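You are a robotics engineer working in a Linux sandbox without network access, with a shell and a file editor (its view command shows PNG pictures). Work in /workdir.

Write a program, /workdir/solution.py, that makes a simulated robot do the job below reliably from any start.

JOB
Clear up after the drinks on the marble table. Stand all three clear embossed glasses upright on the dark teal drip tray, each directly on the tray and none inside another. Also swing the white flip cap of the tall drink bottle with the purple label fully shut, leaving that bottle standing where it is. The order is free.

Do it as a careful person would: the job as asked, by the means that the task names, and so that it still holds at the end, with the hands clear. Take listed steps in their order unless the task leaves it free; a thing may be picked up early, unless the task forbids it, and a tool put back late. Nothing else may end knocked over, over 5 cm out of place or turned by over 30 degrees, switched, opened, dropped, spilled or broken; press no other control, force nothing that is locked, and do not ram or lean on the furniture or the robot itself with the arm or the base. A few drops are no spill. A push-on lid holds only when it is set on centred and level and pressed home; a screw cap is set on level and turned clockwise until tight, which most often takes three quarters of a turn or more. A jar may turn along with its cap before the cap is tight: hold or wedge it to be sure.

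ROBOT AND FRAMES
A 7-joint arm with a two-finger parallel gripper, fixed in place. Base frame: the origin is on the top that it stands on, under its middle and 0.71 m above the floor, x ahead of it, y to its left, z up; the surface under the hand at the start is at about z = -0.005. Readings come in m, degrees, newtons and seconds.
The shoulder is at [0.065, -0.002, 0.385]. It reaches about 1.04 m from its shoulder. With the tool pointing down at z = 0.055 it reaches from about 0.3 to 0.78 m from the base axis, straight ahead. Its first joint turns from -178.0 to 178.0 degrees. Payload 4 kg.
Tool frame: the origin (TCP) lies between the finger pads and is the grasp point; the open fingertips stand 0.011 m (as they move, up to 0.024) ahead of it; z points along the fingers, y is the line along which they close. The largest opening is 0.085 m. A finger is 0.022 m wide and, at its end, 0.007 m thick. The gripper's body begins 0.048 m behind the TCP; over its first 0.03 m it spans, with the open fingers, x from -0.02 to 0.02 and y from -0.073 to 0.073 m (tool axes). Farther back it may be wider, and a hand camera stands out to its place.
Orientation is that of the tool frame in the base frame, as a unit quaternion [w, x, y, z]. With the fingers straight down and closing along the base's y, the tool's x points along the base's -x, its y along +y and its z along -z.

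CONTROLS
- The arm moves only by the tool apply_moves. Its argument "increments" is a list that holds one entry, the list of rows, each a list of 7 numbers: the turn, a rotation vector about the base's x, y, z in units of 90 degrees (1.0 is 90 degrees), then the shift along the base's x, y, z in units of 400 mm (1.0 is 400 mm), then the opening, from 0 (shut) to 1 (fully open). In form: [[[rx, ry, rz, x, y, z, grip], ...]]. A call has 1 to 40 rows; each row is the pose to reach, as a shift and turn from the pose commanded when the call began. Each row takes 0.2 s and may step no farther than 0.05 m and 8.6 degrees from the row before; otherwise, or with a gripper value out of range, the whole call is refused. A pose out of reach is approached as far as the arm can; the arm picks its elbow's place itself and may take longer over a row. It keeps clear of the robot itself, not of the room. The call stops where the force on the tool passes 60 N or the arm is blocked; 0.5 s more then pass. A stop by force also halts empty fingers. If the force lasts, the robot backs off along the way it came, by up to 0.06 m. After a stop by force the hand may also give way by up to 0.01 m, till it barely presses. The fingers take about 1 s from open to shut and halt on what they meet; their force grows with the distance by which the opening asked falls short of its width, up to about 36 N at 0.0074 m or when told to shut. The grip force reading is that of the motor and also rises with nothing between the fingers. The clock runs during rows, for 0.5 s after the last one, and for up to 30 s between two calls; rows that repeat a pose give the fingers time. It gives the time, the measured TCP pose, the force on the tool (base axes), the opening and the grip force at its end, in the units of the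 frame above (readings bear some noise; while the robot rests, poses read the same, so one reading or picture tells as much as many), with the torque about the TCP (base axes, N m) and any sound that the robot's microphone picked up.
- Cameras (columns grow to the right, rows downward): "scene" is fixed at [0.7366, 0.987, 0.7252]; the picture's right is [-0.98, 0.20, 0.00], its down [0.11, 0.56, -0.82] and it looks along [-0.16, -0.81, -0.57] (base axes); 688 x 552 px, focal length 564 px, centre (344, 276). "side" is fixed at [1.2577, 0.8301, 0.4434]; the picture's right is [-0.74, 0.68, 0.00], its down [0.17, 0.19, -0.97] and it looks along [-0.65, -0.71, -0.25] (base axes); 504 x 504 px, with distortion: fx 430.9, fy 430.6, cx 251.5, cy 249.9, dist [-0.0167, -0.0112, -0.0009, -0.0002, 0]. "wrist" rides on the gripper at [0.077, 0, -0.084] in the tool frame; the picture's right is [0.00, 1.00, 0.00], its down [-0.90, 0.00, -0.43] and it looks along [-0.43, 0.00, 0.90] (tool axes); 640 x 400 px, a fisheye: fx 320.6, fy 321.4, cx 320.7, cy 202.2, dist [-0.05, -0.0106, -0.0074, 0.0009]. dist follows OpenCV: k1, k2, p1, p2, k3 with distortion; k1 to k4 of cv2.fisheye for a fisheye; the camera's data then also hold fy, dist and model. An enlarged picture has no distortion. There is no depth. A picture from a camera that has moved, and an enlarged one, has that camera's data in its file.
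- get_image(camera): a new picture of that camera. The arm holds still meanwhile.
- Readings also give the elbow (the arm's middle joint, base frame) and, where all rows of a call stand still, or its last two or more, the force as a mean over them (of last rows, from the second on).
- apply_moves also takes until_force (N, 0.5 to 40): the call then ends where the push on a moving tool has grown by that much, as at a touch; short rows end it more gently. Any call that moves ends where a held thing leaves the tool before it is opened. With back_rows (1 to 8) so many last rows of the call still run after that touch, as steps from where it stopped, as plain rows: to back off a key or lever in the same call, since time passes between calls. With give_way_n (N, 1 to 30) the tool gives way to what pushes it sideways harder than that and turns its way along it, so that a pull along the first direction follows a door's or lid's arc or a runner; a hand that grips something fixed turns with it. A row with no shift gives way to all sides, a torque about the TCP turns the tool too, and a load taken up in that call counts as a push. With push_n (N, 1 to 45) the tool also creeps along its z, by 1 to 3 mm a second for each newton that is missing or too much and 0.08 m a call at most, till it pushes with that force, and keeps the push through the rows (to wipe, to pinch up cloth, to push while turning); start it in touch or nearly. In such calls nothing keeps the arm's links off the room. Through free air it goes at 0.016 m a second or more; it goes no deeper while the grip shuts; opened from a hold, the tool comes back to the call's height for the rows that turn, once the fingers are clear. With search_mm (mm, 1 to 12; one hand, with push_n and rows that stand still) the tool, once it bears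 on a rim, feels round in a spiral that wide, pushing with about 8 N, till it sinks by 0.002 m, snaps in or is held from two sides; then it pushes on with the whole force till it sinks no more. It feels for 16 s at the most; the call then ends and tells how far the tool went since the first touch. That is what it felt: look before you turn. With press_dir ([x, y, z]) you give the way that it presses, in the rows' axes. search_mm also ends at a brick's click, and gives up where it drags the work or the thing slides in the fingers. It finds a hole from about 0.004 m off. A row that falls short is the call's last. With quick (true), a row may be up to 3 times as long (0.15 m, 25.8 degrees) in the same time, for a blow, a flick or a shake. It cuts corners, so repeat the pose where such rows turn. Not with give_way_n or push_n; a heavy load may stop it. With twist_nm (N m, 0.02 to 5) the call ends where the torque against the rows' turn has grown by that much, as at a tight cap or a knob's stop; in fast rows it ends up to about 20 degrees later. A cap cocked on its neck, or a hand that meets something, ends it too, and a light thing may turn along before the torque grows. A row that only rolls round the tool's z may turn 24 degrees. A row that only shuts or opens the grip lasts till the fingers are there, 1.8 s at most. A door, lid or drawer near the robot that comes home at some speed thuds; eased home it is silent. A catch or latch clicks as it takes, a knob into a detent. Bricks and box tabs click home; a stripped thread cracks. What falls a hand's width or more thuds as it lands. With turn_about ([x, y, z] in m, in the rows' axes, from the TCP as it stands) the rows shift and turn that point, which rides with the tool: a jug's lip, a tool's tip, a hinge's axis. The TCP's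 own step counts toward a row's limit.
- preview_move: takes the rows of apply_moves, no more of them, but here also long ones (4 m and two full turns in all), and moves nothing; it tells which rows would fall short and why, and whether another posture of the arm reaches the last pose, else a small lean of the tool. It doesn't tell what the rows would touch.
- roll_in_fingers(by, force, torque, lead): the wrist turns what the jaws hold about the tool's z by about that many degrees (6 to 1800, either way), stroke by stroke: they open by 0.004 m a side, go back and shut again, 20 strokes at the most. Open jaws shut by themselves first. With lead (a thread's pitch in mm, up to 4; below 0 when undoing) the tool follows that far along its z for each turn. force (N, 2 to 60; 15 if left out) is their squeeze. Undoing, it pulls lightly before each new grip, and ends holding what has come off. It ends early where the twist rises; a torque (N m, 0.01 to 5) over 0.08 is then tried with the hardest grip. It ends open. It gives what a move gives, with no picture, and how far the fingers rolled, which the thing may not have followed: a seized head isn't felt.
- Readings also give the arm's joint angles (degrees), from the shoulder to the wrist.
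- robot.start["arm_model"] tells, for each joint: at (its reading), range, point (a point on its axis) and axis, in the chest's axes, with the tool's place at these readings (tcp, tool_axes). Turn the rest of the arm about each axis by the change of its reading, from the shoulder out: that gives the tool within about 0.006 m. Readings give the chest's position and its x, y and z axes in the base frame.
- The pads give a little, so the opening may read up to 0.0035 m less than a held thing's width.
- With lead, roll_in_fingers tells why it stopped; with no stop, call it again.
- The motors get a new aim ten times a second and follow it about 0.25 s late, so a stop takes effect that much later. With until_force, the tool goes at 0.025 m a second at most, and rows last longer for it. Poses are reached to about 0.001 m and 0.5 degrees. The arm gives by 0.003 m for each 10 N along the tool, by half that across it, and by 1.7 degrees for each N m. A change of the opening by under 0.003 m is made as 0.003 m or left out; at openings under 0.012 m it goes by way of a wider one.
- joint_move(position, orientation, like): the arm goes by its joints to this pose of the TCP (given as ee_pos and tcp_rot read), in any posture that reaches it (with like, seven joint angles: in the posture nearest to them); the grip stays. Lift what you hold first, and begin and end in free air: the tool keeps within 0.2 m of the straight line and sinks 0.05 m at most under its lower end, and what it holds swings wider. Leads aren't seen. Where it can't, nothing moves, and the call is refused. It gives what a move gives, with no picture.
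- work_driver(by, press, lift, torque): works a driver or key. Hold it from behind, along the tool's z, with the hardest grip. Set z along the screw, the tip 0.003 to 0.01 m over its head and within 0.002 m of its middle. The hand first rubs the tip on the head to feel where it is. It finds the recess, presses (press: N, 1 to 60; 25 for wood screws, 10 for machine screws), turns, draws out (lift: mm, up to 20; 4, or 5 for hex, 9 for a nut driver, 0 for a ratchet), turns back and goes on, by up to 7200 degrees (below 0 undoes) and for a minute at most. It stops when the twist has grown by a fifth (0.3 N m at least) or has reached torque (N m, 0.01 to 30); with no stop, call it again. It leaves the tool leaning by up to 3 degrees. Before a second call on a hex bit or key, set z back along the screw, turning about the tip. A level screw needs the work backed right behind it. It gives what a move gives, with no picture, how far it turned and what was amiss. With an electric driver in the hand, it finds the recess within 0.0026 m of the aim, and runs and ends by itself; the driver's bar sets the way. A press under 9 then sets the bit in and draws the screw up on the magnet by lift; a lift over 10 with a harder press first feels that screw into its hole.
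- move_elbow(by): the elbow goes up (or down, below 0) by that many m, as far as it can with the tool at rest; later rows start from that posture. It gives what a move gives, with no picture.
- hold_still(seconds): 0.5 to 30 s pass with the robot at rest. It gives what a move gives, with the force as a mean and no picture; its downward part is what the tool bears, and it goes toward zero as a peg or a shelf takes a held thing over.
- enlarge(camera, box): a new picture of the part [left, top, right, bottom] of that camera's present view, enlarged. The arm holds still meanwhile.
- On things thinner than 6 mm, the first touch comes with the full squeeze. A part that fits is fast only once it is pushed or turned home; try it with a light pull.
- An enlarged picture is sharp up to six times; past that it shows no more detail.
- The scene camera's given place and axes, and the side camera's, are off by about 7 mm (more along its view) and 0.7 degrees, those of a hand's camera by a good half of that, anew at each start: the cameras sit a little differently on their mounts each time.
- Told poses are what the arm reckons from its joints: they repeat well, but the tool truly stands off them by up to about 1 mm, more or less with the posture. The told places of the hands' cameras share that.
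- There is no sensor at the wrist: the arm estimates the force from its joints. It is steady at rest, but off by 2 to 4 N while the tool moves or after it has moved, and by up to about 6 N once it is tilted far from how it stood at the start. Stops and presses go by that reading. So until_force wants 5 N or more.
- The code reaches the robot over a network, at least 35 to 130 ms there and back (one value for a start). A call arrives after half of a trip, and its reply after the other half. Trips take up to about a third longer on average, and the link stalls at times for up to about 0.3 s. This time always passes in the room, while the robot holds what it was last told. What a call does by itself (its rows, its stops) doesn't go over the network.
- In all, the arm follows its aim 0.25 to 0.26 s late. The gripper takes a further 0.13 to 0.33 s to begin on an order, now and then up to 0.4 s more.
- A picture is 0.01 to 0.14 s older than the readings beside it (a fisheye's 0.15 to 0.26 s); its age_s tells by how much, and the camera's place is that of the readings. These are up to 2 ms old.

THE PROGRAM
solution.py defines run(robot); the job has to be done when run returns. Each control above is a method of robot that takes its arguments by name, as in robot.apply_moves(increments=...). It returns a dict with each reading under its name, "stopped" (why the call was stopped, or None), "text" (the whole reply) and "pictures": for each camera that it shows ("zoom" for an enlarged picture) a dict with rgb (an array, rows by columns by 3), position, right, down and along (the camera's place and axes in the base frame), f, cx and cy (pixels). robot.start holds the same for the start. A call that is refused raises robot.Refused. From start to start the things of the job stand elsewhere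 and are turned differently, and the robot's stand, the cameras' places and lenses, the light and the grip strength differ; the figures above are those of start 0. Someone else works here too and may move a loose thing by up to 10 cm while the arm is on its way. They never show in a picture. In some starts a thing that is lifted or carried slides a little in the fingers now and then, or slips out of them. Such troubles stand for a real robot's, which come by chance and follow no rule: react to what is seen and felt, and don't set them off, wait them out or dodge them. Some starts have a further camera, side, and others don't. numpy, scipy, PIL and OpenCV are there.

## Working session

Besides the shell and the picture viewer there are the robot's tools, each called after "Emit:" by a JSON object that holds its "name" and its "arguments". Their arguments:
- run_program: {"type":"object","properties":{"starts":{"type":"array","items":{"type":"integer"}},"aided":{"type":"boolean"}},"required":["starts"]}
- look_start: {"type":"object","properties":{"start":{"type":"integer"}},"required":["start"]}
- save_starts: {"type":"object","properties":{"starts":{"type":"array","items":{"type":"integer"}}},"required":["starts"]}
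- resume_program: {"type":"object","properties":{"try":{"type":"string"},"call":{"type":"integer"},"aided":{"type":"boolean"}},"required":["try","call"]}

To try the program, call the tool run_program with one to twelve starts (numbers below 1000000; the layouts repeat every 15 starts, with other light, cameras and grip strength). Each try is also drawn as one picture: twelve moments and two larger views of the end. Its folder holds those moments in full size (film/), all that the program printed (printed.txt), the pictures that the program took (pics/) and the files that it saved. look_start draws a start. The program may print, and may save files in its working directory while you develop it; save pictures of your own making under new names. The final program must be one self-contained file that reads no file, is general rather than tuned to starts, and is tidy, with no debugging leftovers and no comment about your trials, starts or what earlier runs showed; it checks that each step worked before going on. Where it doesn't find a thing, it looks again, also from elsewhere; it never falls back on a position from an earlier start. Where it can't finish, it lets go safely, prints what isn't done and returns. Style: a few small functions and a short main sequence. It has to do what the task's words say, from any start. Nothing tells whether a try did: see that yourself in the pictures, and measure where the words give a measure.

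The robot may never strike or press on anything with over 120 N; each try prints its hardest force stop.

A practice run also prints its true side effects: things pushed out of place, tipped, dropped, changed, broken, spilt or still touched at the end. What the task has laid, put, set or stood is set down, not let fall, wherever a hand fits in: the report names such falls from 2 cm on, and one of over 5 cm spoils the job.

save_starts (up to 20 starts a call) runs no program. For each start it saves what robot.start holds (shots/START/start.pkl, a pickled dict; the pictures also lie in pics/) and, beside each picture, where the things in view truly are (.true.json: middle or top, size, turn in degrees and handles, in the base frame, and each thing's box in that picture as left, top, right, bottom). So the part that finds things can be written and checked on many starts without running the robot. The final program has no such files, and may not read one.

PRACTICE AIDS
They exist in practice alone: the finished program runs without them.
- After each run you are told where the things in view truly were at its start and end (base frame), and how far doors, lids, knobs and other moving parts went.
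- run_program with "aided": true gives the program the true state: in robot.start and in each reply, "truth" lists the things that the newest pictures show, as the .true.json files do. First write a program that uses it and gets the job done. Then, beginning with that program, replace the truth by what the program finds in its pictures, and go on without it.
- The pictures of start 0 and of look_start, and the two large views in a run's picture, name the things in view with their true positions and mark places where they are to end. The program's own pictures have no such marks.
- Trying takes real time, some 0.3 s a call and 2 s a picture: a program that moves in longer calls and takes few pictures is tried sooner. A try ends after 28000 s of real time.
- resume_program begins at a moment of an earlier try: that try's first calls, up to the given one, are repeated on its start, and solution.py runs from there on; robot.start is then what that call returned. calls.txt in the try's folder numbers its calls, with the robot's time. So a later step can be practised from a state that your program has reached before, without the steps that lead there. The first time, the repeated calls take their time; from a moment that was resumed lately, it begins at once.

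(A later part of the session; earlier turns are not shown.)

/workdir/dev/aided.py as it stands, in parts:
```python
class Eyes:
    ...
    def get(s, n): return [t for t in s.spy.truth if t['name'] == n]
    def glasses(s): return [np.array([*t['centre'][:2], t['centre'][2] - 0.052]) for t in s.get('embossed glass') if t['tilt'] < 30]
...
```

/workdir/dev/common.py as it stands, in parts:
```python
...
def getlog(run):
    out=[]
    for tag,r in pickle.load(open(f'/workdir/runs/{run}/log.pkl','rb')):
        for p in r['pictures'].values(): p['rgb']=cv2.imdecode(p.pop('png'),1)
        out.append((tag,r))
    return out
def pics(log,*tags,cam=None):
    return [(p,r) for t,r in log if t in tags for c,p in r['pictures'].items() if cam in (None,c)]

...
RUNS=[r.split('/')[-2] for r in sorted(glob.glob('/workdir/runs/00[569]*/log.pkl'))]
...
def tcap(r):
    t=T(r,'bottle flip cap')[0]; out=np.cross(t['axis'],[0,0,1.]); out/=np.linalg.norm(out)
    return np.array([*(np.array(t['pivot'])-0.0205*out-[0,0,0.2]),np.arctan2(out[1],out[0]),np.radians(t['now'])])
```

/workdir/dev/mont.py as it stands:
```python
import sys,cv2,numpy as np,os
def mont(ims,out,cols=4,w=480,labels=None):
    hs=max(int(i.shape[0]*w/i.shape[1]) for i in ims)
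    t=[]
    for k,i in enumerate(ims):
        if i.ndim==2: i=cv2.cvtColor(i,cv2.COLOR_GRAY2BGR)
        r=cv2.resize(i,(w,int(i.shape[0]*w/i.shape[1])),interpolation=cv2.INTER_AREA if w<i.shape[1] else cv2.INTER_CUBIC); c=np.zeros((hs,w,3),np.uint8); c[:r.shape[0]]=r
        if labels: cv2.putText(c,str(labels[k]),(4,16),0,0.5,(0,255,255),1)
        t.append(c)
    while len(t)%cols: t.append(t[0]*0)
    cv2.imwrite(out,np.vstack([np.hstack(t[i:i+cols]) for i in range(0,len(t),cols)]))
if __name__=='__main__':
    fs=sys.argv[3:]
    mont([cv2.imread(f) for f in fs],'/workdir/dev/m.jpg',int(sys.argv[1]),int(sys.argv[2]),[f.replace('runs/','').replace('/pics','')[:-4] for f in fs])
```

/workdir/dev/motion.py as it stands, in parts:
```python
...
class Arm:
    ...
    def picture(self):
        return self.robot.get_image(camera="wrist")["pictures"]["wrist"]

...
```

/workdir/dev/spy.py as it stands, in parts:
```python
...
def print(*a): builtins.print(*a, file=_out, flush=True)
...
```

View /workdir/dev/m.jpg

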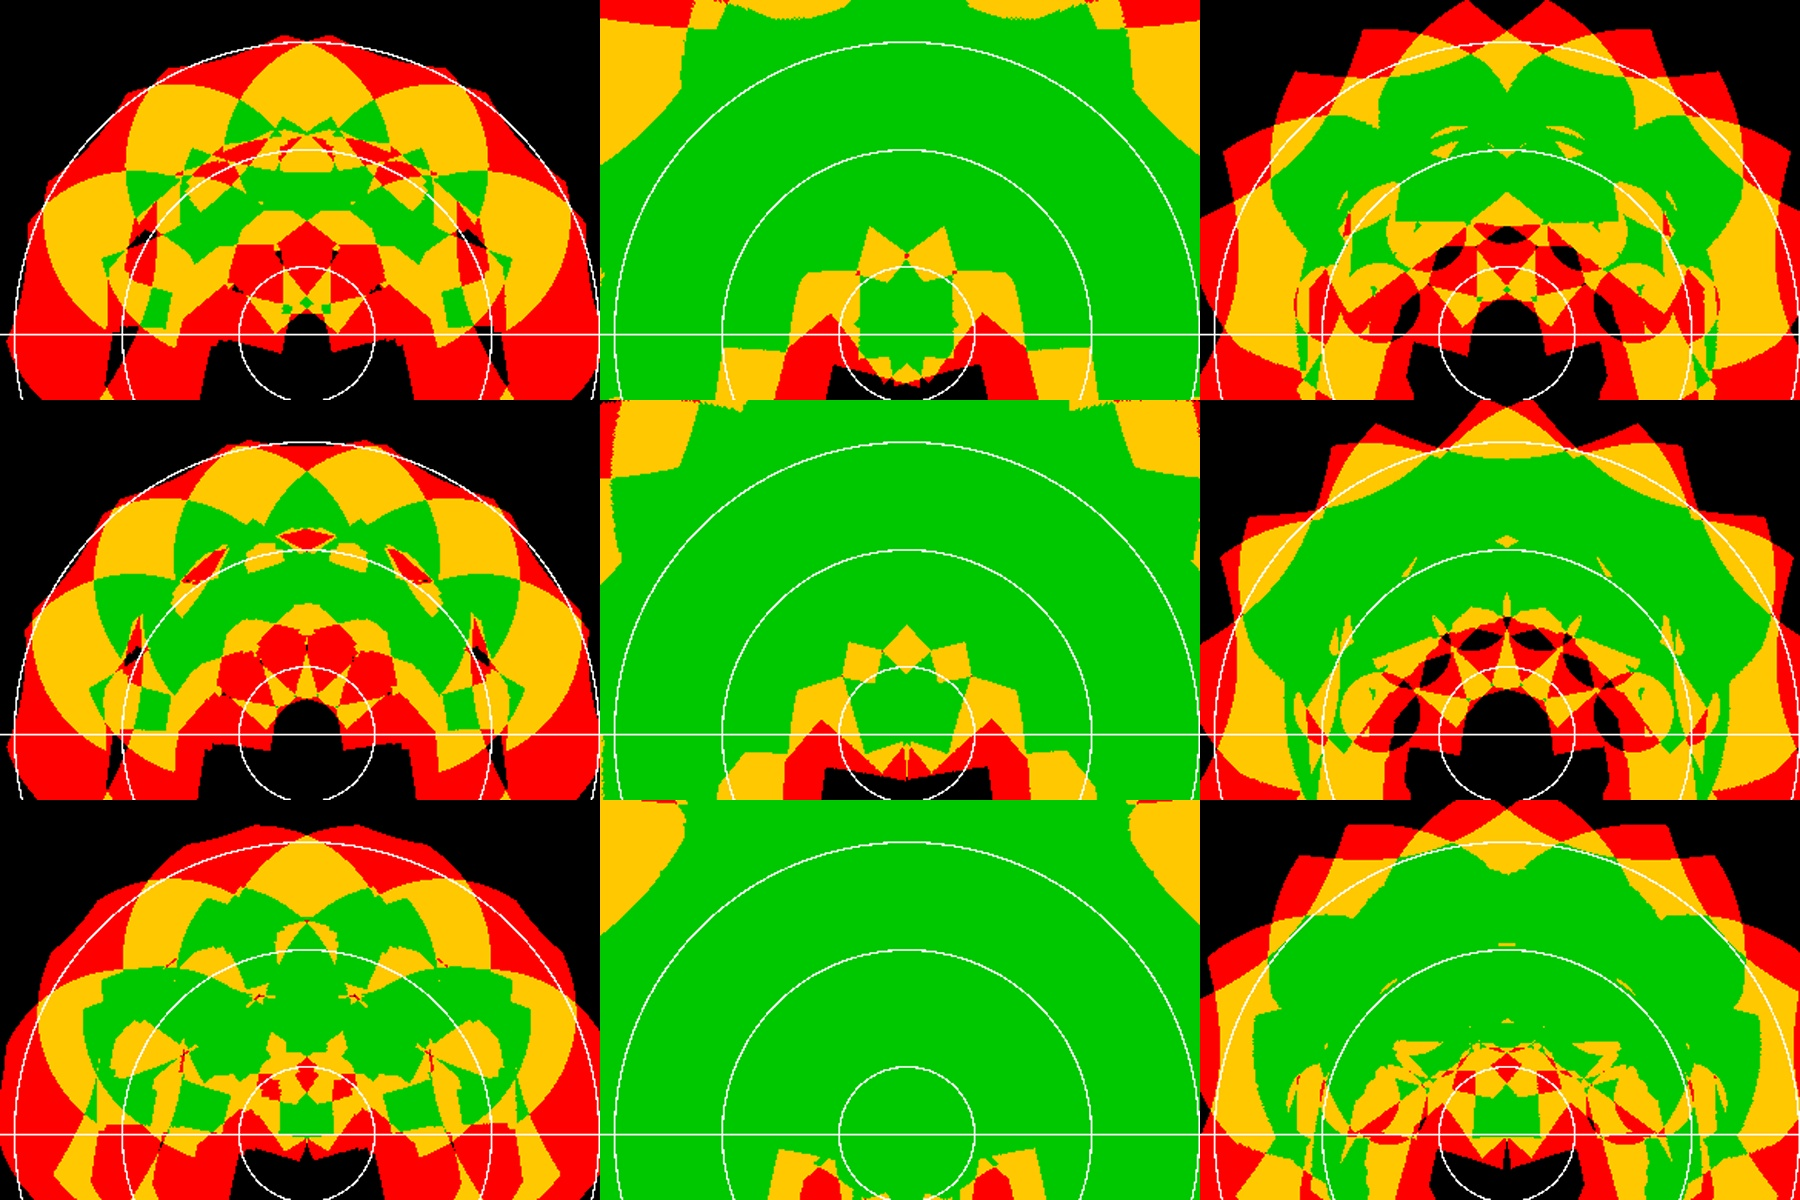

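```bash
cd /workdir/dev && cat > final.py <<'E'
"""Shuts the bottle's flip cap and stands the three glasses on the drip tray.

Everything is found with the wrist camera, by matching the things' known shapes to its pictures.
A glass is the point under its middle; the tray and the bottle are [x, y, z, yaw], z being the table's height
and the bottle's yaw pointing at the cap's hinge. A tool pose is [x, y, z, yaw, lean, tilt]: with no lean and tilt
the fingers point down and the camera stands out towards yaw; tilt swings the fingertips that way too.
"""
import itertools
from dataclasses import dataclass, field

import cv2
import numpy as np
from scipy import ndimage, sparse
from scipy.signal import fftconvolve
from scipy.sparse.csgraph import dijkstra
from scipy.spatial.transform import Rotation

DEG = np.pi / 180
UP = np.array([0.0, 0.0, 1.0])
ROUND = np.arange(0, 360, 2) * DEG

# The robot.
SHOULDER = np.array([0.06, 0.0, 0.385])
WRIST_REACH, HAND_LENGTH, UPRIGHT_REACH = (0.255, 0.712), 0.31, 0.66
STAND_MIDDLE, STAND_HALF = np.array([0.03, 0.038]), np.array([0.107, 0.175])
CAMERA_MOUNT = np.array([0.077, 0.0, -0.085])
FULL_GAP, TRAVEL_Z = 0.085, 0.29
OPEN_PAD = [(x, 0.043, z) for x, z in ((0.0113, -0.025), (0.0113, 0.006), (0.008, 0.0093),
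                                       (-0.008, 0.0093), (-0.0113, 0.006), (-0.0113, -0.025))]
SHUT_FINGERTIPS = np.array([[x, y * side, z] for x in (-0.011, 0.011) for side in (-1, 1)
                            for y, z in ((0.0055, 0.024), (0.0115, 0.013))])

# The glasses and the tray.
GLASS_HEIGHT, GLASS_RADIUS, RIM_RADIUS = 0.104, 0.0415, 0.04
PINCH_HEIGHT, PINCH_RADIUS, WALL_LEAN = 0.094, 0.0385, 4 * DEG
TRAY_QUARTER = np.array([(0.125, 0), (0.125, 0.055), (0.121, 0.067), (0.112, 0.0755),
                         (0.1, 0.079), (0.081, 0.079), (0.081, 0.09)])
TRAY_EDGE_HEIGHT = 0.012
SLOTS = np.array([[-0.076, -0.03, 0], [0, 0.03, 0], [0.076, -0.03, 0]])
SLOT_PLAY = 0.008

# The bottle. Rings are (radius, height, sense); label bands are (height, (log red/green, log green/blue)).
BOTTLE_RADIUS, CAP_DEPTH, CAP_SWING = 0.0345, 0.0155, 128 * DEG
HINGE = np.array([0.0198, 0.0, 0.1997])
NECK_RINGS = [(0.0143, 0.2125, -1), (0.0125, 0.2125, 1), (0.0178, 0.1935, -1)]
CAP_RINGS = [(0.017, 0.2, 1), (0.0145, 0.2, -1), (0.017, 0.214, 1)]
CAPPED_RINGS = [(0.0168, 0.215, -1), (0.0178, 0.193, -1)]
CREAM, PURPLE, ORANGE = (0.07, 0.08), (0.36, -0.12), (0.17, 0.16)
LABEL_BANDS = [(0.022, CREAM), (0.047, ORANGE), (0.07, CREAM), (0.085, CREAM),
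               (0.107, PURPLE), (0.122, PURPLE), (0.143, CREAM), (0.158, CREAM)]


# ---------------------------------------------------------------- geometry

def norm(v):
    return np.linalg.norm(v, axis=-1)


def heading(angle):
    return np.stack([np.cos(angle), np.sin(angle), np.zeros_like(angle)], -1)


def bearing(p, origin=SHOULDER):
    return np.arctan2(p[..., 1] - origin[..., 1], p[..., 0] - origin[..., 0])


def apart(a, b):
    """Distance as seen from above."""
    return norm(a[..., :2] - b[..., :2])


def nearest(points, things):
    """Distance, as seen from above, to the nearest of the things."""
    return np.min([apart(points, thing) for thing in things], axis=0, initial=np.inf)


def at_height(p, z):
    return np.concatenate([p[..., :2], np.full_like(p[..., :1], z)], -1)


def plane(middle, half, step):
    """A level grid of points; half is its half width, or its half widths in x and y."""
    ticks = [np.arange(-h, h + step / 2, step) for h in np.broadcast_to(half, 2)]
    return middle[:3] + np.stack(np.meshgrid(*ticks, 0, indexing="ij"), -1)[:, :, 0]


def polyline(corners, count):
    length = np.r_[0, np.cumsum(norm(np.diff(corners, axis=0)))]
    return np.array([np.interp(np.linspace(0, length[-1], count), length, c) for c in np.transpose(corners)]).T


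def circles(rings):
    return np.array([radius * heading(sense * ROUND[::5]) + z * UP for radius, z, sense in rings])


def placed(points, poses):
    """Where a thing's own points are when it stands at [x, y, z, yaw]."""
    origin, yaw = poses[..., None, :3], poses[..., None, 3]
    return origin + points[..., :1] * heading(yaw) + points[..., 1:2] * heading(yaw + 90 * DEG) + points[..., 2:] * UP


def turn_of(pose):
    yaw, lean, tilt = pose[3:]
    return Rotation.from_euler("ZXY", [yaw, lean, -tilt]) * Rotation.from_euler("x", np.pi)


def shifted(pose, shift):
    return pose + np.r_[shift, 0, 0, 0]


def reachable(pose):
    wrist = pose[:3] - HAND_LENGTH * turn_of(pose).apply(UP)
    return WRIST_REACH[0] < norm(wrist - SHOULDER) < WRIST_REACH[1]


AREA_MIDDLE, AREA_HALF, CELL = np.array([0.5, 0.0, -0.005]), (0.62, 1.0), 0.005
GRID = plane(AREA_MIDDLE, AREA_HALF, CELL)
TRAY_HALF = np.r_[TRAY_QUARTER, TRAY_QUARTER[::-1] * [-1, 1]]
TRAY_EDGE = at_height(polyline(np.r_[TRAY_HALF, -TRAY_HALF[1:]], 160), TRAY_EDGE_HEIGHT)


def cell_of(p):
    return tuple(np.clip(np.round((p - GRID[0, 0])[:2] / CELL).astype(int), 0, np.array(GRID.shape[:2]) - 1))


# ---------------------------------------------------------------- pictures

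def sample(image, pixels):
    """The image's values at the pixels, NaN outside it."""
    rows = pixels.reshape(-1, pixels.shape[-2], 2).astype(np.float32)
    values = cv2.remap(image, rows, None, cv2.INTER_LINEAR, borderValue=[np.nan] * 4)
    return values.reshape(pixels.shape[:-1] + image.shape[2:])


class View:
    """A picture's log brightness (shade) and colour relative to grey (tint), with its camera."""

    def __init__(self, picture, mount_error):
        self.picture = picture
        self.axes = np.array([picture["right"], picture["down"], picture["along"]])
        self.place = picture["position"] + mount_error @ self.axes
        rgb = picture["rgb"].astype(np.float32)
        self.shade = cv2.GaussianBlur(np.log(rgb.mean(-1) + 8), (0, 0), 0.8)
        self.tint = -np.diff(np.log(cv2.GaussianBlur(rgb, (0, 0), 1.2) + 4))
        self.tint -= np.median(self.tint[self.shade >= np.median(self.shade)], axis=0)

    def pixels(self, points):
        lens = self.picture
        x, y, z = np.moveaxis((points - self.place) @ self.axes.T, -1, 0)
        if lens.get("model") == "fisheye":
            off_axis = np.hypot(x, y) + 1e-9
            angle = np.minimum(np.arctan2(off_axis, z), 1.3)
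            scale = angle * np.polyval([*lens["dist"][::-1], 1], angle ** 2) / off_axis
        else:
            scale = 1 / np.maximum(z, 1e-3)
        return np.stack([lens["cx"] + lens["f"] * x * scale, lens["cy"] + lens.get("fy", lens["f"]) * y * scale], -1)

    def hide_open_fingers(self):
        row, column = np.indices(self.shade.shape)
        out, down = abs(column - self.picture["cx"]), row - self.picture["cy"]
        hidden = (np.hypot(out, down) > 312) | (row > np.interp(out, [70, 85, 170, 260], [345, 230, 230, 325]))
        self.shade[hidden] = self.tint[hidden] = np.nan


def contrast(views, curves, width, soft=0.1):
    """The mean step in brightness across each set of curves in space, taken at width to either side."""
    total = 0
    for view in views:
        pixels = view.pixels(curves)
        along = np.gradient(pixels, axis=-2)
        across = along[..., ::-1] * [-1, 1] / (norm(along)[..., None] + 1e-9)
        across *= width * view.picture["f"] / norm(curves[0, 0, 0] - view.place)
        step = sample(view.shade, pixels + across) - sample(view.shade, pixels - across)
        total += np.nan_to_num(np.arcsinh(step / soft)).mean((1, 2))
    return total / len(views)


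def fit(views, model, guess, spread, widths, soft=0.1):
    """The parameters near guess whose model(parameters) curves show the most contrast, and that contrast."""
    random = np.random.default_rng(0)
    scatter = np.diag(np.square(spread))
    for width in np.geomspace(*widths, 14):
        options = random.multivariate_normal(guess, scatter, 300)
        best = options[np.argsort(-contrast(views, model(options), width, soft))[:20]]
        scatter = 0.3 * scatter + 0.7 * (best - guess).T @ (best - guess) / len(best)
        guess = best.mean(0)
    return guess, contrast(views, model(guess[None]), widths[1], soft)[0]


def match(features, step, outline, expected):
    """How well a grid of complex features agrees with those expected along an outline centred on each cell."""
    cells = np.round(outline[:, :2] / step).astype(int)
    half = abs(cells).max()
    kernel = np.zeros((2 * half + 1, 2 * half + 1), np.complex64)
    np.add.at(kernel, tuple((half - cells).T), np.conj(expected) / len(expected))
    return fftconvolve(features, kernel, "same").real


def saturated(features, soft):
    features = np.nan_to_num(features)
    return features / (abs(features) + soft)


# ---------------------------------------------------------------- finding things

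def find_mount_error(views, place, turn):
    """How far the camera sits from its told place, judged by the open pads; place and turn go with views[-1]."""
    steady = View(views[-1].picture, np.zeros(3))
    steady.shade = np.mean([view.shade for view in views], axis=0)
    pad = polyline(OPEN_PAD, 50)
    pads = place + np.array([pad, pad * [-1, -1, 1]]) @ turn.as_matrix().T
    return fit([steady], lambda errors: pads - (errors @ steady.axes)[:, None, None],
               np.zeros(3), [0.005, 0.005, 0.009], (0.004, 0.0003))[0]


def rim_map(view, points, step):
    """How much each point looks like the middle of a glass's rim, which shows as a thin dark ring."""
    shade, blur = sample(view.shade, view.pixels(points)), 0.0016 / step
    xx, yy, xy = (ndimage.gaussian_filter(shade, blur, order) for order in ((2, 0), (0, 2), (1, 1)))
    lines = saturated((xx - yy + 2j * xy) * blur ** 2, 0.03)
    return match(lines, step, RIM_RADIUS * heading(ROUND), np.exp(2j * ROUND))


def find_glasses(views, middle, half, step):
    """Up to three upright glasses in an area."""
    feet = plane(middle, half, step)
    maps = np.array([rim_map(view, feet + GLASS_HEIGHT * UP, step) for view in views])
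    two_best = np.sort(ndimage.maximum_filter(maps, (1, 7, 7)), axis=0)[-2:].mean(0)
    scores, found = (maps.max(0) + two_best) / 2, []
    while len(found) < 3 and scores.max() > 0.4:
        found.append(feet.reshape(-1, 3)[scores.argmax()])
        scores[apart(feet, found[-1]) < 0.07] = 0
    return found


def find_tray(views, middle, half):
    """The tray's rough pose, by its dark outline on the table, or None."""
    points, edges, seen = plane(middle, half, CELL), 0, 0.3
    for view in views:
        shade = sample(view.shade, view.pixels(points + TRAY_EDGE_HEIGHT * UP))
        x, y = (ndimage.gaussian_filter(shade, 0.8, order, radius=2) for order in ((1, 0), (0, 1)))
        edges, seen = edges + saturated(x + 1j * y, 0.1), seen + np.isfinite(x)
    options = []
    for yaw in np.arange(0, 180, 4) * DEG:
        outline = placed(TRAY_EDGE, np.array([0, 0, 0, yaw]))
        outward = np.gradient(outline, axis=0) @ [-1j, 1, 0]
        scores = match(edges / seen, CELL, outline, outward / abs(outward))
        options.append((scores.max(), *points.reshape(-1, 3)[scores.argmax()], yaw))
    score, *tray = max(options)
    return np.array(tray) if score > 0.2 else None


def measure_tray(views, near):
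    """The tray's exact pose in close views, or None."""
    rough = find_tray(views, near, 0.3)
    if rough is None:
        return None
    tray, score = fit(views, lambda poses: placed(TRAY_EDGE, poses[:, None]),
                      rough, [0.004, 0.004, 0.004, 0.04], (0.006, 0.002), soft=0.3)
    return tray if score > 0.55 else None


def label_map(view):
    """How much the colours over each cell of the grid are those of the bottle's label."""
    facing, likeness = bearing(view.place, GRID), []
    for turn in (-0.6, 0, 0.6):
        wall = GRID + BOTTLE_RADIUS * heading(facing + turn)
        for z, colour in LABEL_BANDS:
            miss = norm(sample(view.tint, view.pixels(wall + z * UP)) - colour) / (0.55 * norm(colour))
            likeness.append(np.nan_to_num(np.exp(-miss ** 2)))
    return ndimage.maximum_filter(np.mean(likeness, axis=0), 2)


def find_bottle(views):
    """The bottle's rough place, or None."""
    scores = np.sort([label_map(view) for view in views], axis=0)[-3:].mean(0)
    return np.r_[GRID.reshape(-1, 3)[scores.argmax()], 0] if scores.max() > 0.4 else None


def scan(views, curves, poses, width=0.001):
    """The best of the poses for a thing made of these curves, and its contrast."""
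    scores = contrast(views, placed(curves, poses[:, None]), width)
    return poses[scores.argmax()], scores.max()


def measure_bottle(views, near):
    """The bottle's exact pose in close views, or None, and whether its cap is down."""
    spots = plane(near, 0.03, 0.001).reshape(-1, 3)
    poses = np.c_[spots, np.full(len(spots), near[3])]
    (bare, bare_score), (capped, capped_score) = (scan(views, circles(r), poses) for r in (NECK_RINGS, CAPPED_RINGS))
    down = capped_score > bare_score
    if down:
        curves, rough, yaw_spread = circles(CAPPED_RINGS), capped, 0
    else:
        cap = HINGE + (circles(CAP_RINGS) - HINGE) @ Rotation.from_euler("y", CAP_SWING).as_matrix().T
        turned, cap_score = scan(views, cap, bare + ROUND[:, None] * [0, 0, 0, 1])
        curves, rough, yaw_spread = np.r_[circles(NECK_RINGS), cap], turned, 0.04
    bottle, score = fit(views, lambda poses: placed(curves, poses[:, None]),
                        rough, [0.002, 0.002, 0.003, yaw_spread], (0.0015, 0.0004))
    return bottle if score > 0.6 else None, down


def find_clutter(views):
    """The cells of the grid that look like bare, grey table in none of the views."""
    busy = [sample(norm(view.tint) + 3 * np.hypot(*np.gradient(view.shade)), view.pixels(GRID)) for view in views]
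    return np.fmin.reduce(ndimage.gaussian_filter(busy, (0, 1.5, 1.5), truncate=2)) > 0.1


# ---------------------------------------------------------------- the arm

class Blocked(Exception):
    """The arm was stopped on a way that should have been free."""


class Arm:
    def __init__(self, robot):
        self.robot, self.reading = robot, robot.start
        self.gap, self.mount_error = FULL_GAP, np.zeros(3)

    @property
    def turn(self):
        return Rotation.from_quat(np.roll(self.reading["tcp_rot"], -1))

    @property
    def pose(self):
        """The tool's pose, its yaw counted the way round that the last joint has gone."""
        place = np.array(self.reading["ee_pos"])
        yaw, lean, tilt = (self.turn * Rotation.from_euler("x", np.pi)).as_euler("ZXY")
        roll = (yaw - bearing(place) + np.pi) % (2 * np.pi) - np.pi
        if abs(roll) > 150 * DEG and roll * self.reading["joint angles"][6] < 0:
            roll -= 2 * np.pi * np.sign(roll)
        return np.array([*place, bearing(place) + roll, lean, -tilt])

    @property
    def holding(self):
        return self.gap == 0 and self.reading["finger_gap"] > 0.002

    def rows(self, poses, **options):
        """Runs one row for each pose; tells whether they ran through without a stop."""
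        rows = [[*(turn_of(pose) * self.turn.inv()).as_rotvec() / (90 * DEG),
                 *(pose[:3] - self.reading["ee_pos"]) / 0.4, self.gap / FULL_GAP] for pose in poses]
        self.reading = self.robot.apply_moves(increments=[np.array(rows).tolist()], **options)
        return not self.reading["stopped"]

    def move(self, *poses, speed=0.2, **options):
        """Goes through the poses in straight lines; tells whether it got there without a stop."""
        way = np.array([self.pose, *poses])
        legs = np.diff(way, axis=0)
        due = np.r_[0, np.cumsum(np.maximum(norm(legs[:, :3]) / (0.2 * speed), norm(legs[:, 3:]) / (7 * DEG)))]
        ticks = np.linspace(0, due[-1], int(due[-1]) + 2)[1:]
        way = np.array([np.interp(ticks, due, column) for column in way.T]).T
        return all(self.rows(part, **options) for part in np.array_split(way, (len(way) + 39) // 40))

    def travel(self, goal):
        """Goes up, round the base above the things on the table, and down to the goal."""
        ends = np.array([self.pose, goal])
        arc = np.linspace(*ends, 12)
        radius, angle = np.linspace(*apart(ends, SHOULDER), 12), np.linspace(*bearing(ends), 12)
        arc[:, :2] = (SHOULDER + radius[:, None] * heading(angle))[:, :2]
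        arc[:, 2] = np.maximum(arc[:, 2], TRAVEL_Z)
        if not self.move(*arc, goal):
            raise Blocked(self.reading["stopped"])

    def jaws(self, gap):
        self.gap = gap
        self.reading = self.robot.apply_moves(increments=[[[0, 0, 0, 0, 0, 0, gap / FULL_GAP]]])

    def look(self):
        """A wrist picture, taken once the arm has come to rest."""
        self.reading = self.robot.hold_still(seconds=0.5)
        return View(self.robot.get_image(camera="wrist")["pictures"]["wrist"], self.mount_error)

    def look_closely(self, point, half):
        """A wrist picture, and an enlarged one of so many pixels round the point."""
        wide = self.look()
        middle = np.clip(wide.pixels(point), half, np.array(wide.shade.shape[::-1]) - half).astype(int)
        zoom = self.robot.enlarge(camera="wrist", box=np.r_[middle - half, middle + half].tolist())
        return [wide, View(zoom["pictures"]["zoom"], self.mount_error)]


# ---------------------------------------------------------------- looking round

@dataclass
class Scene:
    """What is known of the table; clutter_room is each grid cell's distance to the other things on it."""
    tray: np.ndarray = None
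    bottle: np.ndarray = None
    glasses: list = field(default_factory=list)
    clutter_room: np.ndarray = None
    cap_clicked: bool = False

    def note_glasses(self, seen, middle, radius):
        """Takes in the glasses seen, and forgets those that should have been within radius of middle."""
        self.glasses = seen + [g for g in self.glasses if apart(g, middle) > radius and nearest(g, seen) > 0.06]

    def room(self, points, glasses):
        """The free distance from the points to the robot's stand, the bottle and these glasses."""
        stand = norm(np.maximum(abs(points[..., :2] - STAND_MIDDLE) - STAND_HALF, 0))
        things = glasses if self.bottle is None else [*glasses, self.bottle]
        return np.minimum(stand, nearest(points, things) - GLASS_RADIUS)


def view_pose(point, distance, roll=0, least_tilt=0):
    """A pose from which the camera sees the point, clear of the fingers."""
    for tilt in np.arange(least_tilt, 70, 5) * DEG:
        pose = np.array([*point, bearing(point) + roll * DEG, 0, tilt])
        pose[:3] -= turn_of(pose).apply(CAMERA_MOUNT + distance * np.array([-0.2, 0, 0.98]))
        if reachable(pose):
            break
    return pose


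def survey_poses(start, attempt):
    """Three sweeps round the base, from near to far; each attempt looks from other places."""
    way = 1 if bearing(start) < 0 else -1
    for radius, tilt, count in ((0.32, 0, 5), (0.45, 20, 5), (0.58, 35, 6)):
        for angle in way * np.linspace(-76, 76, count + attempt % 2) * DEG:
            place = at_height(SHOULDER + radius * heading(angle), 0.42 - 0.015 * attempt)
            yield np.array([*place, angle, 0, tilt * DEG])
        way = -way


def survey(arm, scene, attempt):
    """Looks over the whole table, calibrates the camera's mount, and finds everything roughly."""
    arm.gap, views = FULL_GAP, []
    for pose in survey_poses(arm.pose, attempt):
        arm.travel(pose)
        views.append(arm.look())
    arm.mount_error = find_mount_error(views, arm.pose[:3], arm.turn)
    views = [View(view.picture, arm.mount_error) for view in views]
    for view in views:
        view.hide_open_fingers()
    scene.tray = find_tray(views, AREA_MIDDLE, AREA_HALF)
    scene.bottle = find_bottle(views)
    scene.glasses = find_glasses(views, AREA_MIDDLE, AREA_HALF, 0.002)
    clutter = find_clutter(views) & (nearest(GRID, scene.glasses) > 0.06)
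    if scene.tray is not None:
        clutter &= nearest(GRID, placed(0.55 * TRAY_EDGE[::4], scene.tray)) > 0.085
    scene.clutter_room = ndimage.distance_transform_edt(~clutter) * CELL


def look_at_tray(arm, scene):
    """Measures the tray and the glasses on it, from more sides if they aren't as expected; tells if it was seen."""
    arm.gap, views = FULL_GAP, []
    for roll in (0, 50, -50):
        arm.travel(view_pose(scene.tray[:3], 0.42, roll))
        latest = arm.look_closely(scene.tray[:3] + 0.05 * UP, 150)
        tray = measure_tray(latest, scene.tray)
        if tray is None:
            continue
        centred, scene.tray, views = apart(tray, scene.tray) < 0.025, tray, views + latest
        seen = find_glasses(views, tray, 0.25, 0.001)
        if centred and all(nearest(g, seen) < 0.02 for g in scene.glasses if apart(g, tray) < 0.11):
            break
    if views:
        scene.note_glasses(seen, scene.tray, 0.11)
    return bool(views)


def look_for_glass(arm, scene, place):
    """Looks from above for a glass that has gone astray near this place."""
    arm.gap = FULL_GAP
    arm.travel(view_pose(place + GLASS_HEIGHT * UP, 0.4))
    scene.note_glasses(find_glasses([arm.look()], place, 0.25, 0.001), place, 0.12)


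def look_at_cap(arm, scene):
    """Measures the bottle from two sides; tells whether its cap is down."""
    neck, views = scene.bottle[:3] + 0.21 * UP, []
    for distance, roll, tilt in ((0.27, -25, 30), (0.22, 20, 20)):
        arm.travel(view_pose(neck, distance, roll, tilt))
        views += arm.look_closely(neck, 120)[1:]
    bottle, down = measure_bottle(views, scene.bottle)
    return bottle, down


# ---------------------------------------------------------------- the cap

def pushing_pose(bottle):
    """The pose at the hinge whose turn reaches all along the cap's swing and keeps the hand behind the cap."""
    out, options = heading(bottle[3]), []
    for roll, tilt in itertools.product(np.arange(-90, 91, 5) * DEG, np.arange(0, 76, 5) * DEG):
        pose = np.array([*placed(HINGE, bottle)[0], bearing(bottle) + roll, 0, tilt])
        fingers = turn_of(pose).apply(UP)
        short = sum(not reachable(shifted(pose, ahead * out + above * UP - 0.015 * fingers))
                    for ahead, above in ((0.06, 0.02), (0.06, 0.07), (-0.025, 0.06)))
        options.append((short, 4 * max(0, fingers @ out) + tilt + 0.3 * abs(heading(pose[3]) @ out), *pose))
    return np.array(min(options)[2:])


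def swing_poses(bottle):
    """Poses that take the shut fingertips from behind the open cap along its arc, till it lies on the neck."""
    pose, out = pushing_pose(bottle), heading(bottle[3])
    tips = turn_of(pose).apply(SHUT_FINGERTIPS)
    for degrees in (150, 128, 110, 90, 75, 60, 45, 30, 18, 6):
        lever = np.interp(degrees, [60, 90, 110, 128, 150], [0.029, 0.031, 0.034, 0.038, 0.046])
        cos, sin = np.cos(degrees * DEG), np.sin(degrees * DEG)
        along, face = sin * UP - cos * out, cos * UP + sin * out
        touching = np.average(tips, axis=0, weights=np.exp(-tips @ (face if degrees < 90 else out) / 0.002))
        yield shifted(pose, lever * along + CAP_DEPTH * face - touching)


def press_cap(arm, on_cap):
    """Presses the lowered cap, harder each time, as long as the fingers bear on it; tells whether it clicked."""
    # The arm yields outward under load, so the stroke aims a little inward to keep the push upright.
    way = -UP - 0.15 * heading(bearing(on_cap))
    stroke = [*np.linspace(0.0025, 0.07, 28), 0.06, 0.045, 0.03, 0.015, 0, -0.015]
    for force in (25, 33, 40):
        arm.move(on_cap, shifted(on_cap, -0.009 * UP), speed=0.015)
        if abs(arm.pose[2] - on_cap[2]) > 0.006:
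            break
        arm.rows([shifted(arm.pose, depth * way) for depth in stroke], until_force=force, back_rows=6)
        if "click" in arm.reading["text"]:
            return True
        arm.move(shifted(on_cap, 0.01 * UP), speed=0.1)
    return False


def push_cap(arm, bottle):
    """Swings the cap over and presses it home, unless the bottle has moved; tells whether it clicked."""
    behind, *swing, on_cap = swing_poses(bottle)
    arm.travel(shifted(behind, 0.05 * UP))
    for pose in (behind, swing[0]):
        seen, _ = measure_bottle([arm.look()], bottle)
        if seen is None or apart(seen, bottle) > 0.006:
            return False
        arm.move(pose, speed=0.025)
    clicked = arm.move(*swing[1:], speed=0.025) and press_cap(arm, on_cap)
    arm.move(shifted(on_cap, 0.06 * UP), speed=0.06)
    return clicked


def shut_cap(arm, scene):
    """Tells whether the cap has clicked and is seen down on the standing bottle."""
    arm.gap = 0
    for _ in range(4 if scene.bottle is not None else 0):
        bottle, down = look_at_cap(arm, scene)
        if bottle is None:
            break
        scene.bottle = bottle
        if down and scene.cap_clicked:
            return True
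        scene.cap_clicked = push_cap(arm, bottle)
    return False


# ---------------------------------------------------------------- the glasses

def pinch_pose(glass, side, tilt, roll):
    """The pose that has the glass's wall between the pads, with the glass to the given side of the hand."""
    yaw = bearing(glass) + roll
    place = glass - side * PINCH_RADIUS * heading(yaw + 90 * DEG) + (PINCH_HEIGHT + 0.011 * np.sin(tilt)) * UP
    return np.array([*place, yaw, side * WALL_LEAN, tilt])


def best_roll(scene, others, glass, side, tilt):
    """The cost and the roll of the pinch that leaves the outer finger and the camera the most room."""
    options = [(np.inf, 0)]
    for roll in np.arange(-100, 101, 10) * DEG:
        pose = pinch_pose(glass, side, tilt, roll)
        if reachable(pose) and reachable(shifted(pose, 0.13 * UP)):
            finger, camera = glass + 1.5 * (pose[:3] - glass), pose[:3] + turn_of(pose).apply(CAMERA_MOUNT)
            lack = [0.04 - scene.room(finger, others), 0.08 - scene.room(camera, []),
                    0.06 - scene.clutter_room[cell_of(camera)]]
            options.append((np.maximum(lack, 0) @ [200, 100, 25] + roll ** 2, roll))
    return min(options)


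def plan_move(scene, others, glass, slot):
    """Goal, side, tilt and the rolls at both ends. A glass beyond an upright hand's reach is only fetched nearer."""
    tilt = min(np.array([0, 15, 25, 35, 45, 55]) * DEG,
               key=lambda t: max(4, min(best_roll(scene, others, glass, side, t)[0] for side in (1, -1))))
    goal = slot
    if tilt and apart(glass, SHOULDER) > UPRIGHT_REACH:
        room = np.minimum.reduce([scene.room(GRID, others), scene.clutter_room, apart(GRID, scene.tray) - 0.11])
        lack = np.maximum(0.09 - room, 0) + np.maximum(apart(GRID, SHOULDER) - UPRIGHT_REACH, 0)
        goal = GRID.reshape(-1, 3)[np.argmin(30 * lack + apart(GRID, glass) + 0.7 * apart(GRID, slot))]
    plans = {side: [best_roll(scene, others, end, side, tilt) for end in (glass, goal)] for side in (1, -1)}
    side = min(plans, key=lambda s: sum(cost for cost, _ in plans[s]))
    return goal, side, tilt, [roll for _, roll in plans[side]]


def carry_route(scene, others, start, goal):
    """The way for a held glass: just above the table and round the other things, or over them if there is no gap."""
    room = scene.room(GRID, others) - GLASS_RADIUS
    tight = room < min(0.003, room[cell_of(start)], room[cell_of(goal)])
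    cost = 1 + 1000 * tight + 30 * np.clip(1 - room / 0.04, 0, 1) ** 2
    cost += 60 * np.maximum(1 - scene.clutter_room / 0.07, 0) ** 2 + 300 * np.maximum(0.3 - apart(GRID, SHOULDER), 0)
    steps = np.array([step for step in itertools.product(range(-2, 3), repeat=2) if np.gcd(*step) == 1])
    graph = sparse.diags(list(norm(steps)), steps @ [cost.shape[1], 1], (cost.size,) * 2) @ sparse.diags(cost.ravel())
    first, last = (np.ravel_multi_index(cell_of(end), cost.shape) for end in (start, goal))
    onward, cells = dijkstra(graph.tocsr(), indices=last, return_predecessors=True)[1], [first]
    while cells[-1] != last:
        cells.append(onward[cells[-1]])
    lift = 0.13 if tight.ravel()[cells].any() else 0.042
    return at_height(np.array([start, *GRID.reshape(-1, 3)[cells[1:-1]], goal]), start[2] + lift)


def pinch_glass(arm, scene, glass, side, tilt, roll):
    """Comes down on the glass, looking anew on the way, and pinches its wall; gives its place if it is held."""
    arm.gap = 0.032
    over_rim = shifted(pinch_pose(glass, side, tilt, roll), 0.046 * UP)
    arm.travel(shifted(over_rim, -0.14 * turn_of(over_rim).apply(UP)))
    for play, height, guard in ((0.02, 0.046, {}), (0.008, 0, {"until_force": 8})):
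        seen = find_glasses([arm.look()], glass, 0.18, 0.001)
        scene.note_glasses(seen, glass, 0.02)
        if nearest(glass, seen) > play:
            return None
        glass = seen[np.argmin(apart(np.array(seen), glass))]
        if not arm.move(shifted(pinch_pose(glass, side, tilt, roll), height * UP), **guard):
            return None
    arm.jaws(0)
    return glass if arm.holding else None


def let_go(arm, scene):
    """Lowers a held glass till it stands, opens the fingers a little and lifts them clear."""
    if arm.holding:
        drop = arm.pose[2] - scene.tray[2] - PINCH_HEIGHT + 0.005
        arm.move(shifted(arm.pose, -drop * UP), speed=0.015, until_force=6)
    arm.jaws(max(arm.gap, 0.02))
    arm.move(shifted(arm.pose, 0.06 * UP), speed=0.1)


def move_glass(arm, scene, glass, slot):
    """One go at taking a glass to its slot; if that is cut short, it looks where the glass now is."""
    others = [g for g in scene.glasses if apart(g, glass) > 0]
    goal, side, tilt, rolls = plan_move(scene, others, glass, slot)
    held, arrived = pinch_glass(arm, scene, at_height(glass, scene.tray[2]), side, tilt, rolls[0]), False
    if held is not None:
        scene.note_glasses([], held, 0.02)
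        route = carry_route(scene, scene.glasses, held, goal)
        way = [pinch_pose(p, side, tilt, roll) for p, roll in zip(route, np.linspace(*rolls, len(route)))]
        arrived = arm.move(way[0], speed=0.08) and arm.holding and arm.move(*way, speed=0.12) and arm.holding
        if arrived and goal is slot and tray_has_moved(arm, scene):
            arm.move(*way[::-1], speed=0.12)
        glass = at_height(arm.pose[:3] + side * PINCH_RADIUS * heading(arm.pose[3] + 90 * DEG), scene.tray[2])
        scene.glasses.append(glass)
    let_go(arm, scene)
    if not arrived:
        look_for_glass(arm, scene, glass)


def tray_has_moved(arm, scene):
    tray = measure_tray([arm.look()], scene.tray)
    return tray is not None and apart(tray, scene.tray) > 0.015


def tray_slots(scene):
    """Of the two ways to stand three glasses in a zigzag, the one already begun, else the one farther from the base."""
    return max((placed(SLOTS, scene.tray + [0, 0, 0, turn]) for turn in (0, np.pi)),
               key=lambda slots: np.sum(nearest(slots, scene.glasses) < 0.02) + apart(slots, SHOULDER).min())


def load_tray(arm, scene):
    """Moves glasses, the nearest first; tells whether three are seen standing in the tray's slots."""
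    for _ in range(12):
        if scene.tray is None or not look_at_tray(arm, scene) or len(scene.glasses) < 3:
            break
        slots = tray_slots(scene)
        free = slots[nearest(slots, scene.glasses) > SLOT_PLAY]
        if not len(free):
            return True
        glass = min((g for g in scene.glasses if nearest(g, slots) > SLOT_PLAY), key=lambda g: apart(g, scene.tray))
        others = [g for g in scene.glasses if g is not glass]
        move_glass(arm, scene, glass, max(free, key=lambda s: (min(nearest(s, others), 0.088), apart(s, glass))))
    return False


# ---------------------------------------------------------------- the job

def run(robot):
    arm, scene = Arm(robot), Scene()
    jobs = {shut_cap: "shutting the bottle's flip cap", load_tray: "standing all three glasses on the tray"}
    for attempt in range(4):
        try:
            survey(arm, scene, attempt)
            for job in list(jobs):
                if job(arm, scene):
                    del jobs[job]
        except (Blocked, robot.Refused) as trouble:
            print("Interrupted:", trouble)
            let_go(arm, scene)
        if not jobs:
            return
    print("Not done:", " and ".join(jobs.values()))
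E
cat > q1.py <<'E'
# offline check of final.py's finders on the old logs
from common import *
import final as F
from final import *
import time
np.set_printoptions(precision=2,suppress=True,linewidth=200)
last={}
_fit=F.fit
def fit(*a,**k):
    r=_fit(*a,**k); last['s']=r[1]; return r
F.fit=fit
_scan=F.scan
def scan(*a,**k):
    r=_scan(*a,**k); last.setdefault('scan',[]).append(r[1]); return r
F.scan=scan
R={}
for run in RUNS:
    log=getlog(run); st=log[0][1]
    vs=[View(p,np.zeros(3)) for p,r in pics(log,'start','tray',cam='wrist')[:2 if run[:3]=='009' else 1]][::-1]
    e=find_mount_error(vs,st['ee_pos'],Rotation.from_quat(np.roll(st['tcp_rot'],-1)))
    for tag,cam in(('cap','zoom'),('shut','zoom'),('beside','wrist')):
        ps=pics(log,tag,cam=cam); b=tcap(ps[-1][1]); last.clear(); t=time.time()
        g,down=measure_bottle([View(p,e) for p,r in ps],b[:4] if tag=='beside' else np.array([b[0]+.01,b[1]-.008,-.005,0]))
        if g is None: print(run,tag,'none',last); continue
        d=g-b[:4]; R.setdefault(tag,[]).append([*d[:3]*1000,((d[3]+np.pi)%(2*np.pi)-np.pi)/DEG,down,last['s'],*(last['scan']+[0])[:3],time.time()-t])
for k,A in R.items():
    A=np.array(A); print(k,len(A)); print(' mean',A.mean(0),'\n sd  ',A.std(0),'\n min ',A.min(0),'\n max ',A.max(0), (A[:,6]/A[:,7]).min(),(A[:,6]/A[:,7]).max())
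E
time python3 q1.py
```

```text
005_start14 beside none {'scan': [np.float32(0.92526853), np.float32(0.8533733), np.float32(0.5642924)], 's': np.float32(0.5641704)}
006_start7 beside none {'scan': [np.float32(0.94884515), np.float32(0.7751529), np.float32(0.34415135)], 's': np.float32(0.45113972)}
009_start11 beside none {'scan': [np.float32(0.9407769), np.float32(0.9931495)], 's': np.float32(0.5750934)}
009_start13 cap none {'scan': [np.float32(0.7953031), np.float32(0.795703)], 's': np.float32(0.48618716)}
cap 21
 mean [-0.85 -0.81 -1.62 -0.07  0.    1.06  1.35  0.83  0.92  0.28] 
 sd   [1.16 1.25 2.16 0.57 0.   0.24 0.27 0.19 0.27 0.01] 
 min  [-3.25 -4.18 -5.54 -0.87  0.    0.63  0.89  0.58  0.49  0.26] 
 max  [1.86 2.03 3.37 1.45 0.   1.46 1.78 1.2  1.52 0.31] 1.0889917663679012 2.4186385943407407
shut 22
 mean [ -1.15  -1.27  -1.5  120.93   1.     1.1    0.54   1.48   0.     0.19] 
 sd   [ 1.27  1.07  2.26 22.91  0.    0.15  0.07  0.14  0.    0.01] 
 min  [-3.83 -3.09 -6.08 50.27  1.    0.85  0.45  1.2   0.    0.18] 
 max  [  1.71   1.02   3.36 138.22   1.     1.33   0.7    1.65   0.     0.2 ] 0.30414654702862015 0.5032647571988604
beside 19
 mean [-1.88 -0.42  1.27 -0.04  0.    1.03  1.27  0.89  0.76  0.17] 
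 sd   [0.69 0.95 1.07 0.38 0.   0.08 0.09 0.12 0.27 0.01] 
 min  [-3.28 -2.3  -0.77 -0.69  0.    0.88  1.13  0.67  0.33  0.16] 
 max  [-0.38  1.4   2.87  0.51  0.    1.15  1.43  1.07  1.22  0.18] 1.1912929630810274 1.8299597023159742
real	0m20.720s
user	0m20.588s
sys	0m0.639s
```

```bash
cd /workdir/dev && sed -i 's/down = capped_score > bare_score/down = bare_score < 0.7 * capped_score/' final.py && python3 - <<'E'
s=open('q1.py').read()
s=s.replace("for tag,cam in(('cap','zoom'),('shut','zoom'),('beside','wrist')):","for tag,cam,i in(('cap','zoom',0),('cap','zoom',1),('shut','zoom',0),('shut','zoom',1),('beside','wrist',0)):").replace("ps=pics(log,tag,cam=cam);","ps=pics(log,tag,cam=cam)[i:i+1];").replace("R.setdefault(tag,","R.setdefault((tag,i),")
open('q1.py','w').write(s)
E
python3 q1.py; cat > v8.py <<'E'
from common import *
from mont import mont
mont([pics(getlog(r),'beside')[0][0]['rgb'][...,::-1] for r in ['005_start14','006_start7','009_start11','009_start13','009_start10','009_start9']],'m.jpg',3,640)
E
python3 v8.py
```

```text
005_start14 beside none {'scan': [np.float32(0.92526853), np.float32(0.8533733), np.float32(0.5642924)], 's': np.float32(0.5641704)}
006_start7 beside none {'scan': [np.float32(0.94884515), np.float32(0.7751529), np.float32(0.34415135)], 's': np.float32(0.45113972)}
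009_start11 beside none {'scan': [np.float32(0.9407769), np.float32(0.9931495), np.float32(0.42093292)], 's': np.float32(0.4965025)}
('cap', 0) 22
 mean [-0.99 -0.13  0.17 -0.19  0.    1.38  1.71  0.9   1.19  0.16] 
 sd   [1.21 1.07 1.2  0.36 0.   0.11 0.12 0.07 0.33 0.01] 
 min  [-2.54 -2.15 -2.16 -0.96  0.    1.2   1.46  0.79  0.45  0.15] 
 max  [2.91 2.34 2.6  0.3  0.   1.61 1.95 1.1  1.62 0.2 ] 1.3730508187248247 2.295746790173586
('cap', 1) 22
 mean [-1.43 -1.22  0.23  2.37  0.    1.41  1.75  1.1   1.16  0.16] 
 sd   [ 1.    1.08  0.84 18.96  0.    0.17  0.13  0.36  0.4   0.  ] 
 min  [ -3.45  -4.15  -1.72 -29.27   0.     0.92   1.5    0.74   0.3    0.15] 
 max  [ 0.58  0.54  1.8  84.7   0.    1.64  1.99  2.12  1.65  0.17] 0.7880594143860675 2.395778707275926
('shut', 0) 22
 mean [ -1.85  -0.21   1.7  120.93   1.     1.23   0.56   1.54   0.     0.11] 
 sd   [ 1.49  1.03  2.73 22.91  0.    0.09  0.06  0.1   0.    0.  ] 
 min  [-4.47 -2.44 -1.84 50.27  1.    1.07  0.47  1.29  0.    0.1 ] 
 max  [  1.19   1.85   9.31 138.22   1.     1.43   0.72   1.78   0.     0.11] 0.31742333857315197 0.44760855215947826
('shut', 1) 22
 mean [ -1.93  -1.87   1.27 120.93   1.     1.4    0.67   1.74   0.     0.11] 
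 sd   [ 1.3   1.28  2.01 22.91  0.    0.08  0.11  0.1   0.    0.  ] 
 min  [-4.5  -3.94 -1.79 50.27  1.    1.16  0.48  1.51  0.    0.1 ] 
 max  [  0.88   1.43   7.43 138.22   1.     1.54   0.92   2.     0.     0.11] 0.29758502806733084 0.5354496522937034
('beside', 0) 19
 mean [-1.88 -0.42  1.27 -0.04  0.    1.03  1.27  0.89  0.76  0.17] 
 sd   [0.69 0.95 1.07 0.38 0.   0.08 0.09 0.12 0.27 0.01] 
 min  [-3.28 -2.3  -0.77 -0.69  0.    0.88  1.13  0.67  0.33  0.16] 
 max  [-0.38  1.4   2.87  0.51  0.    1.15  1.43  1.07  1.22  0.18] 1.1912929630810274 1.8299597023159742
```

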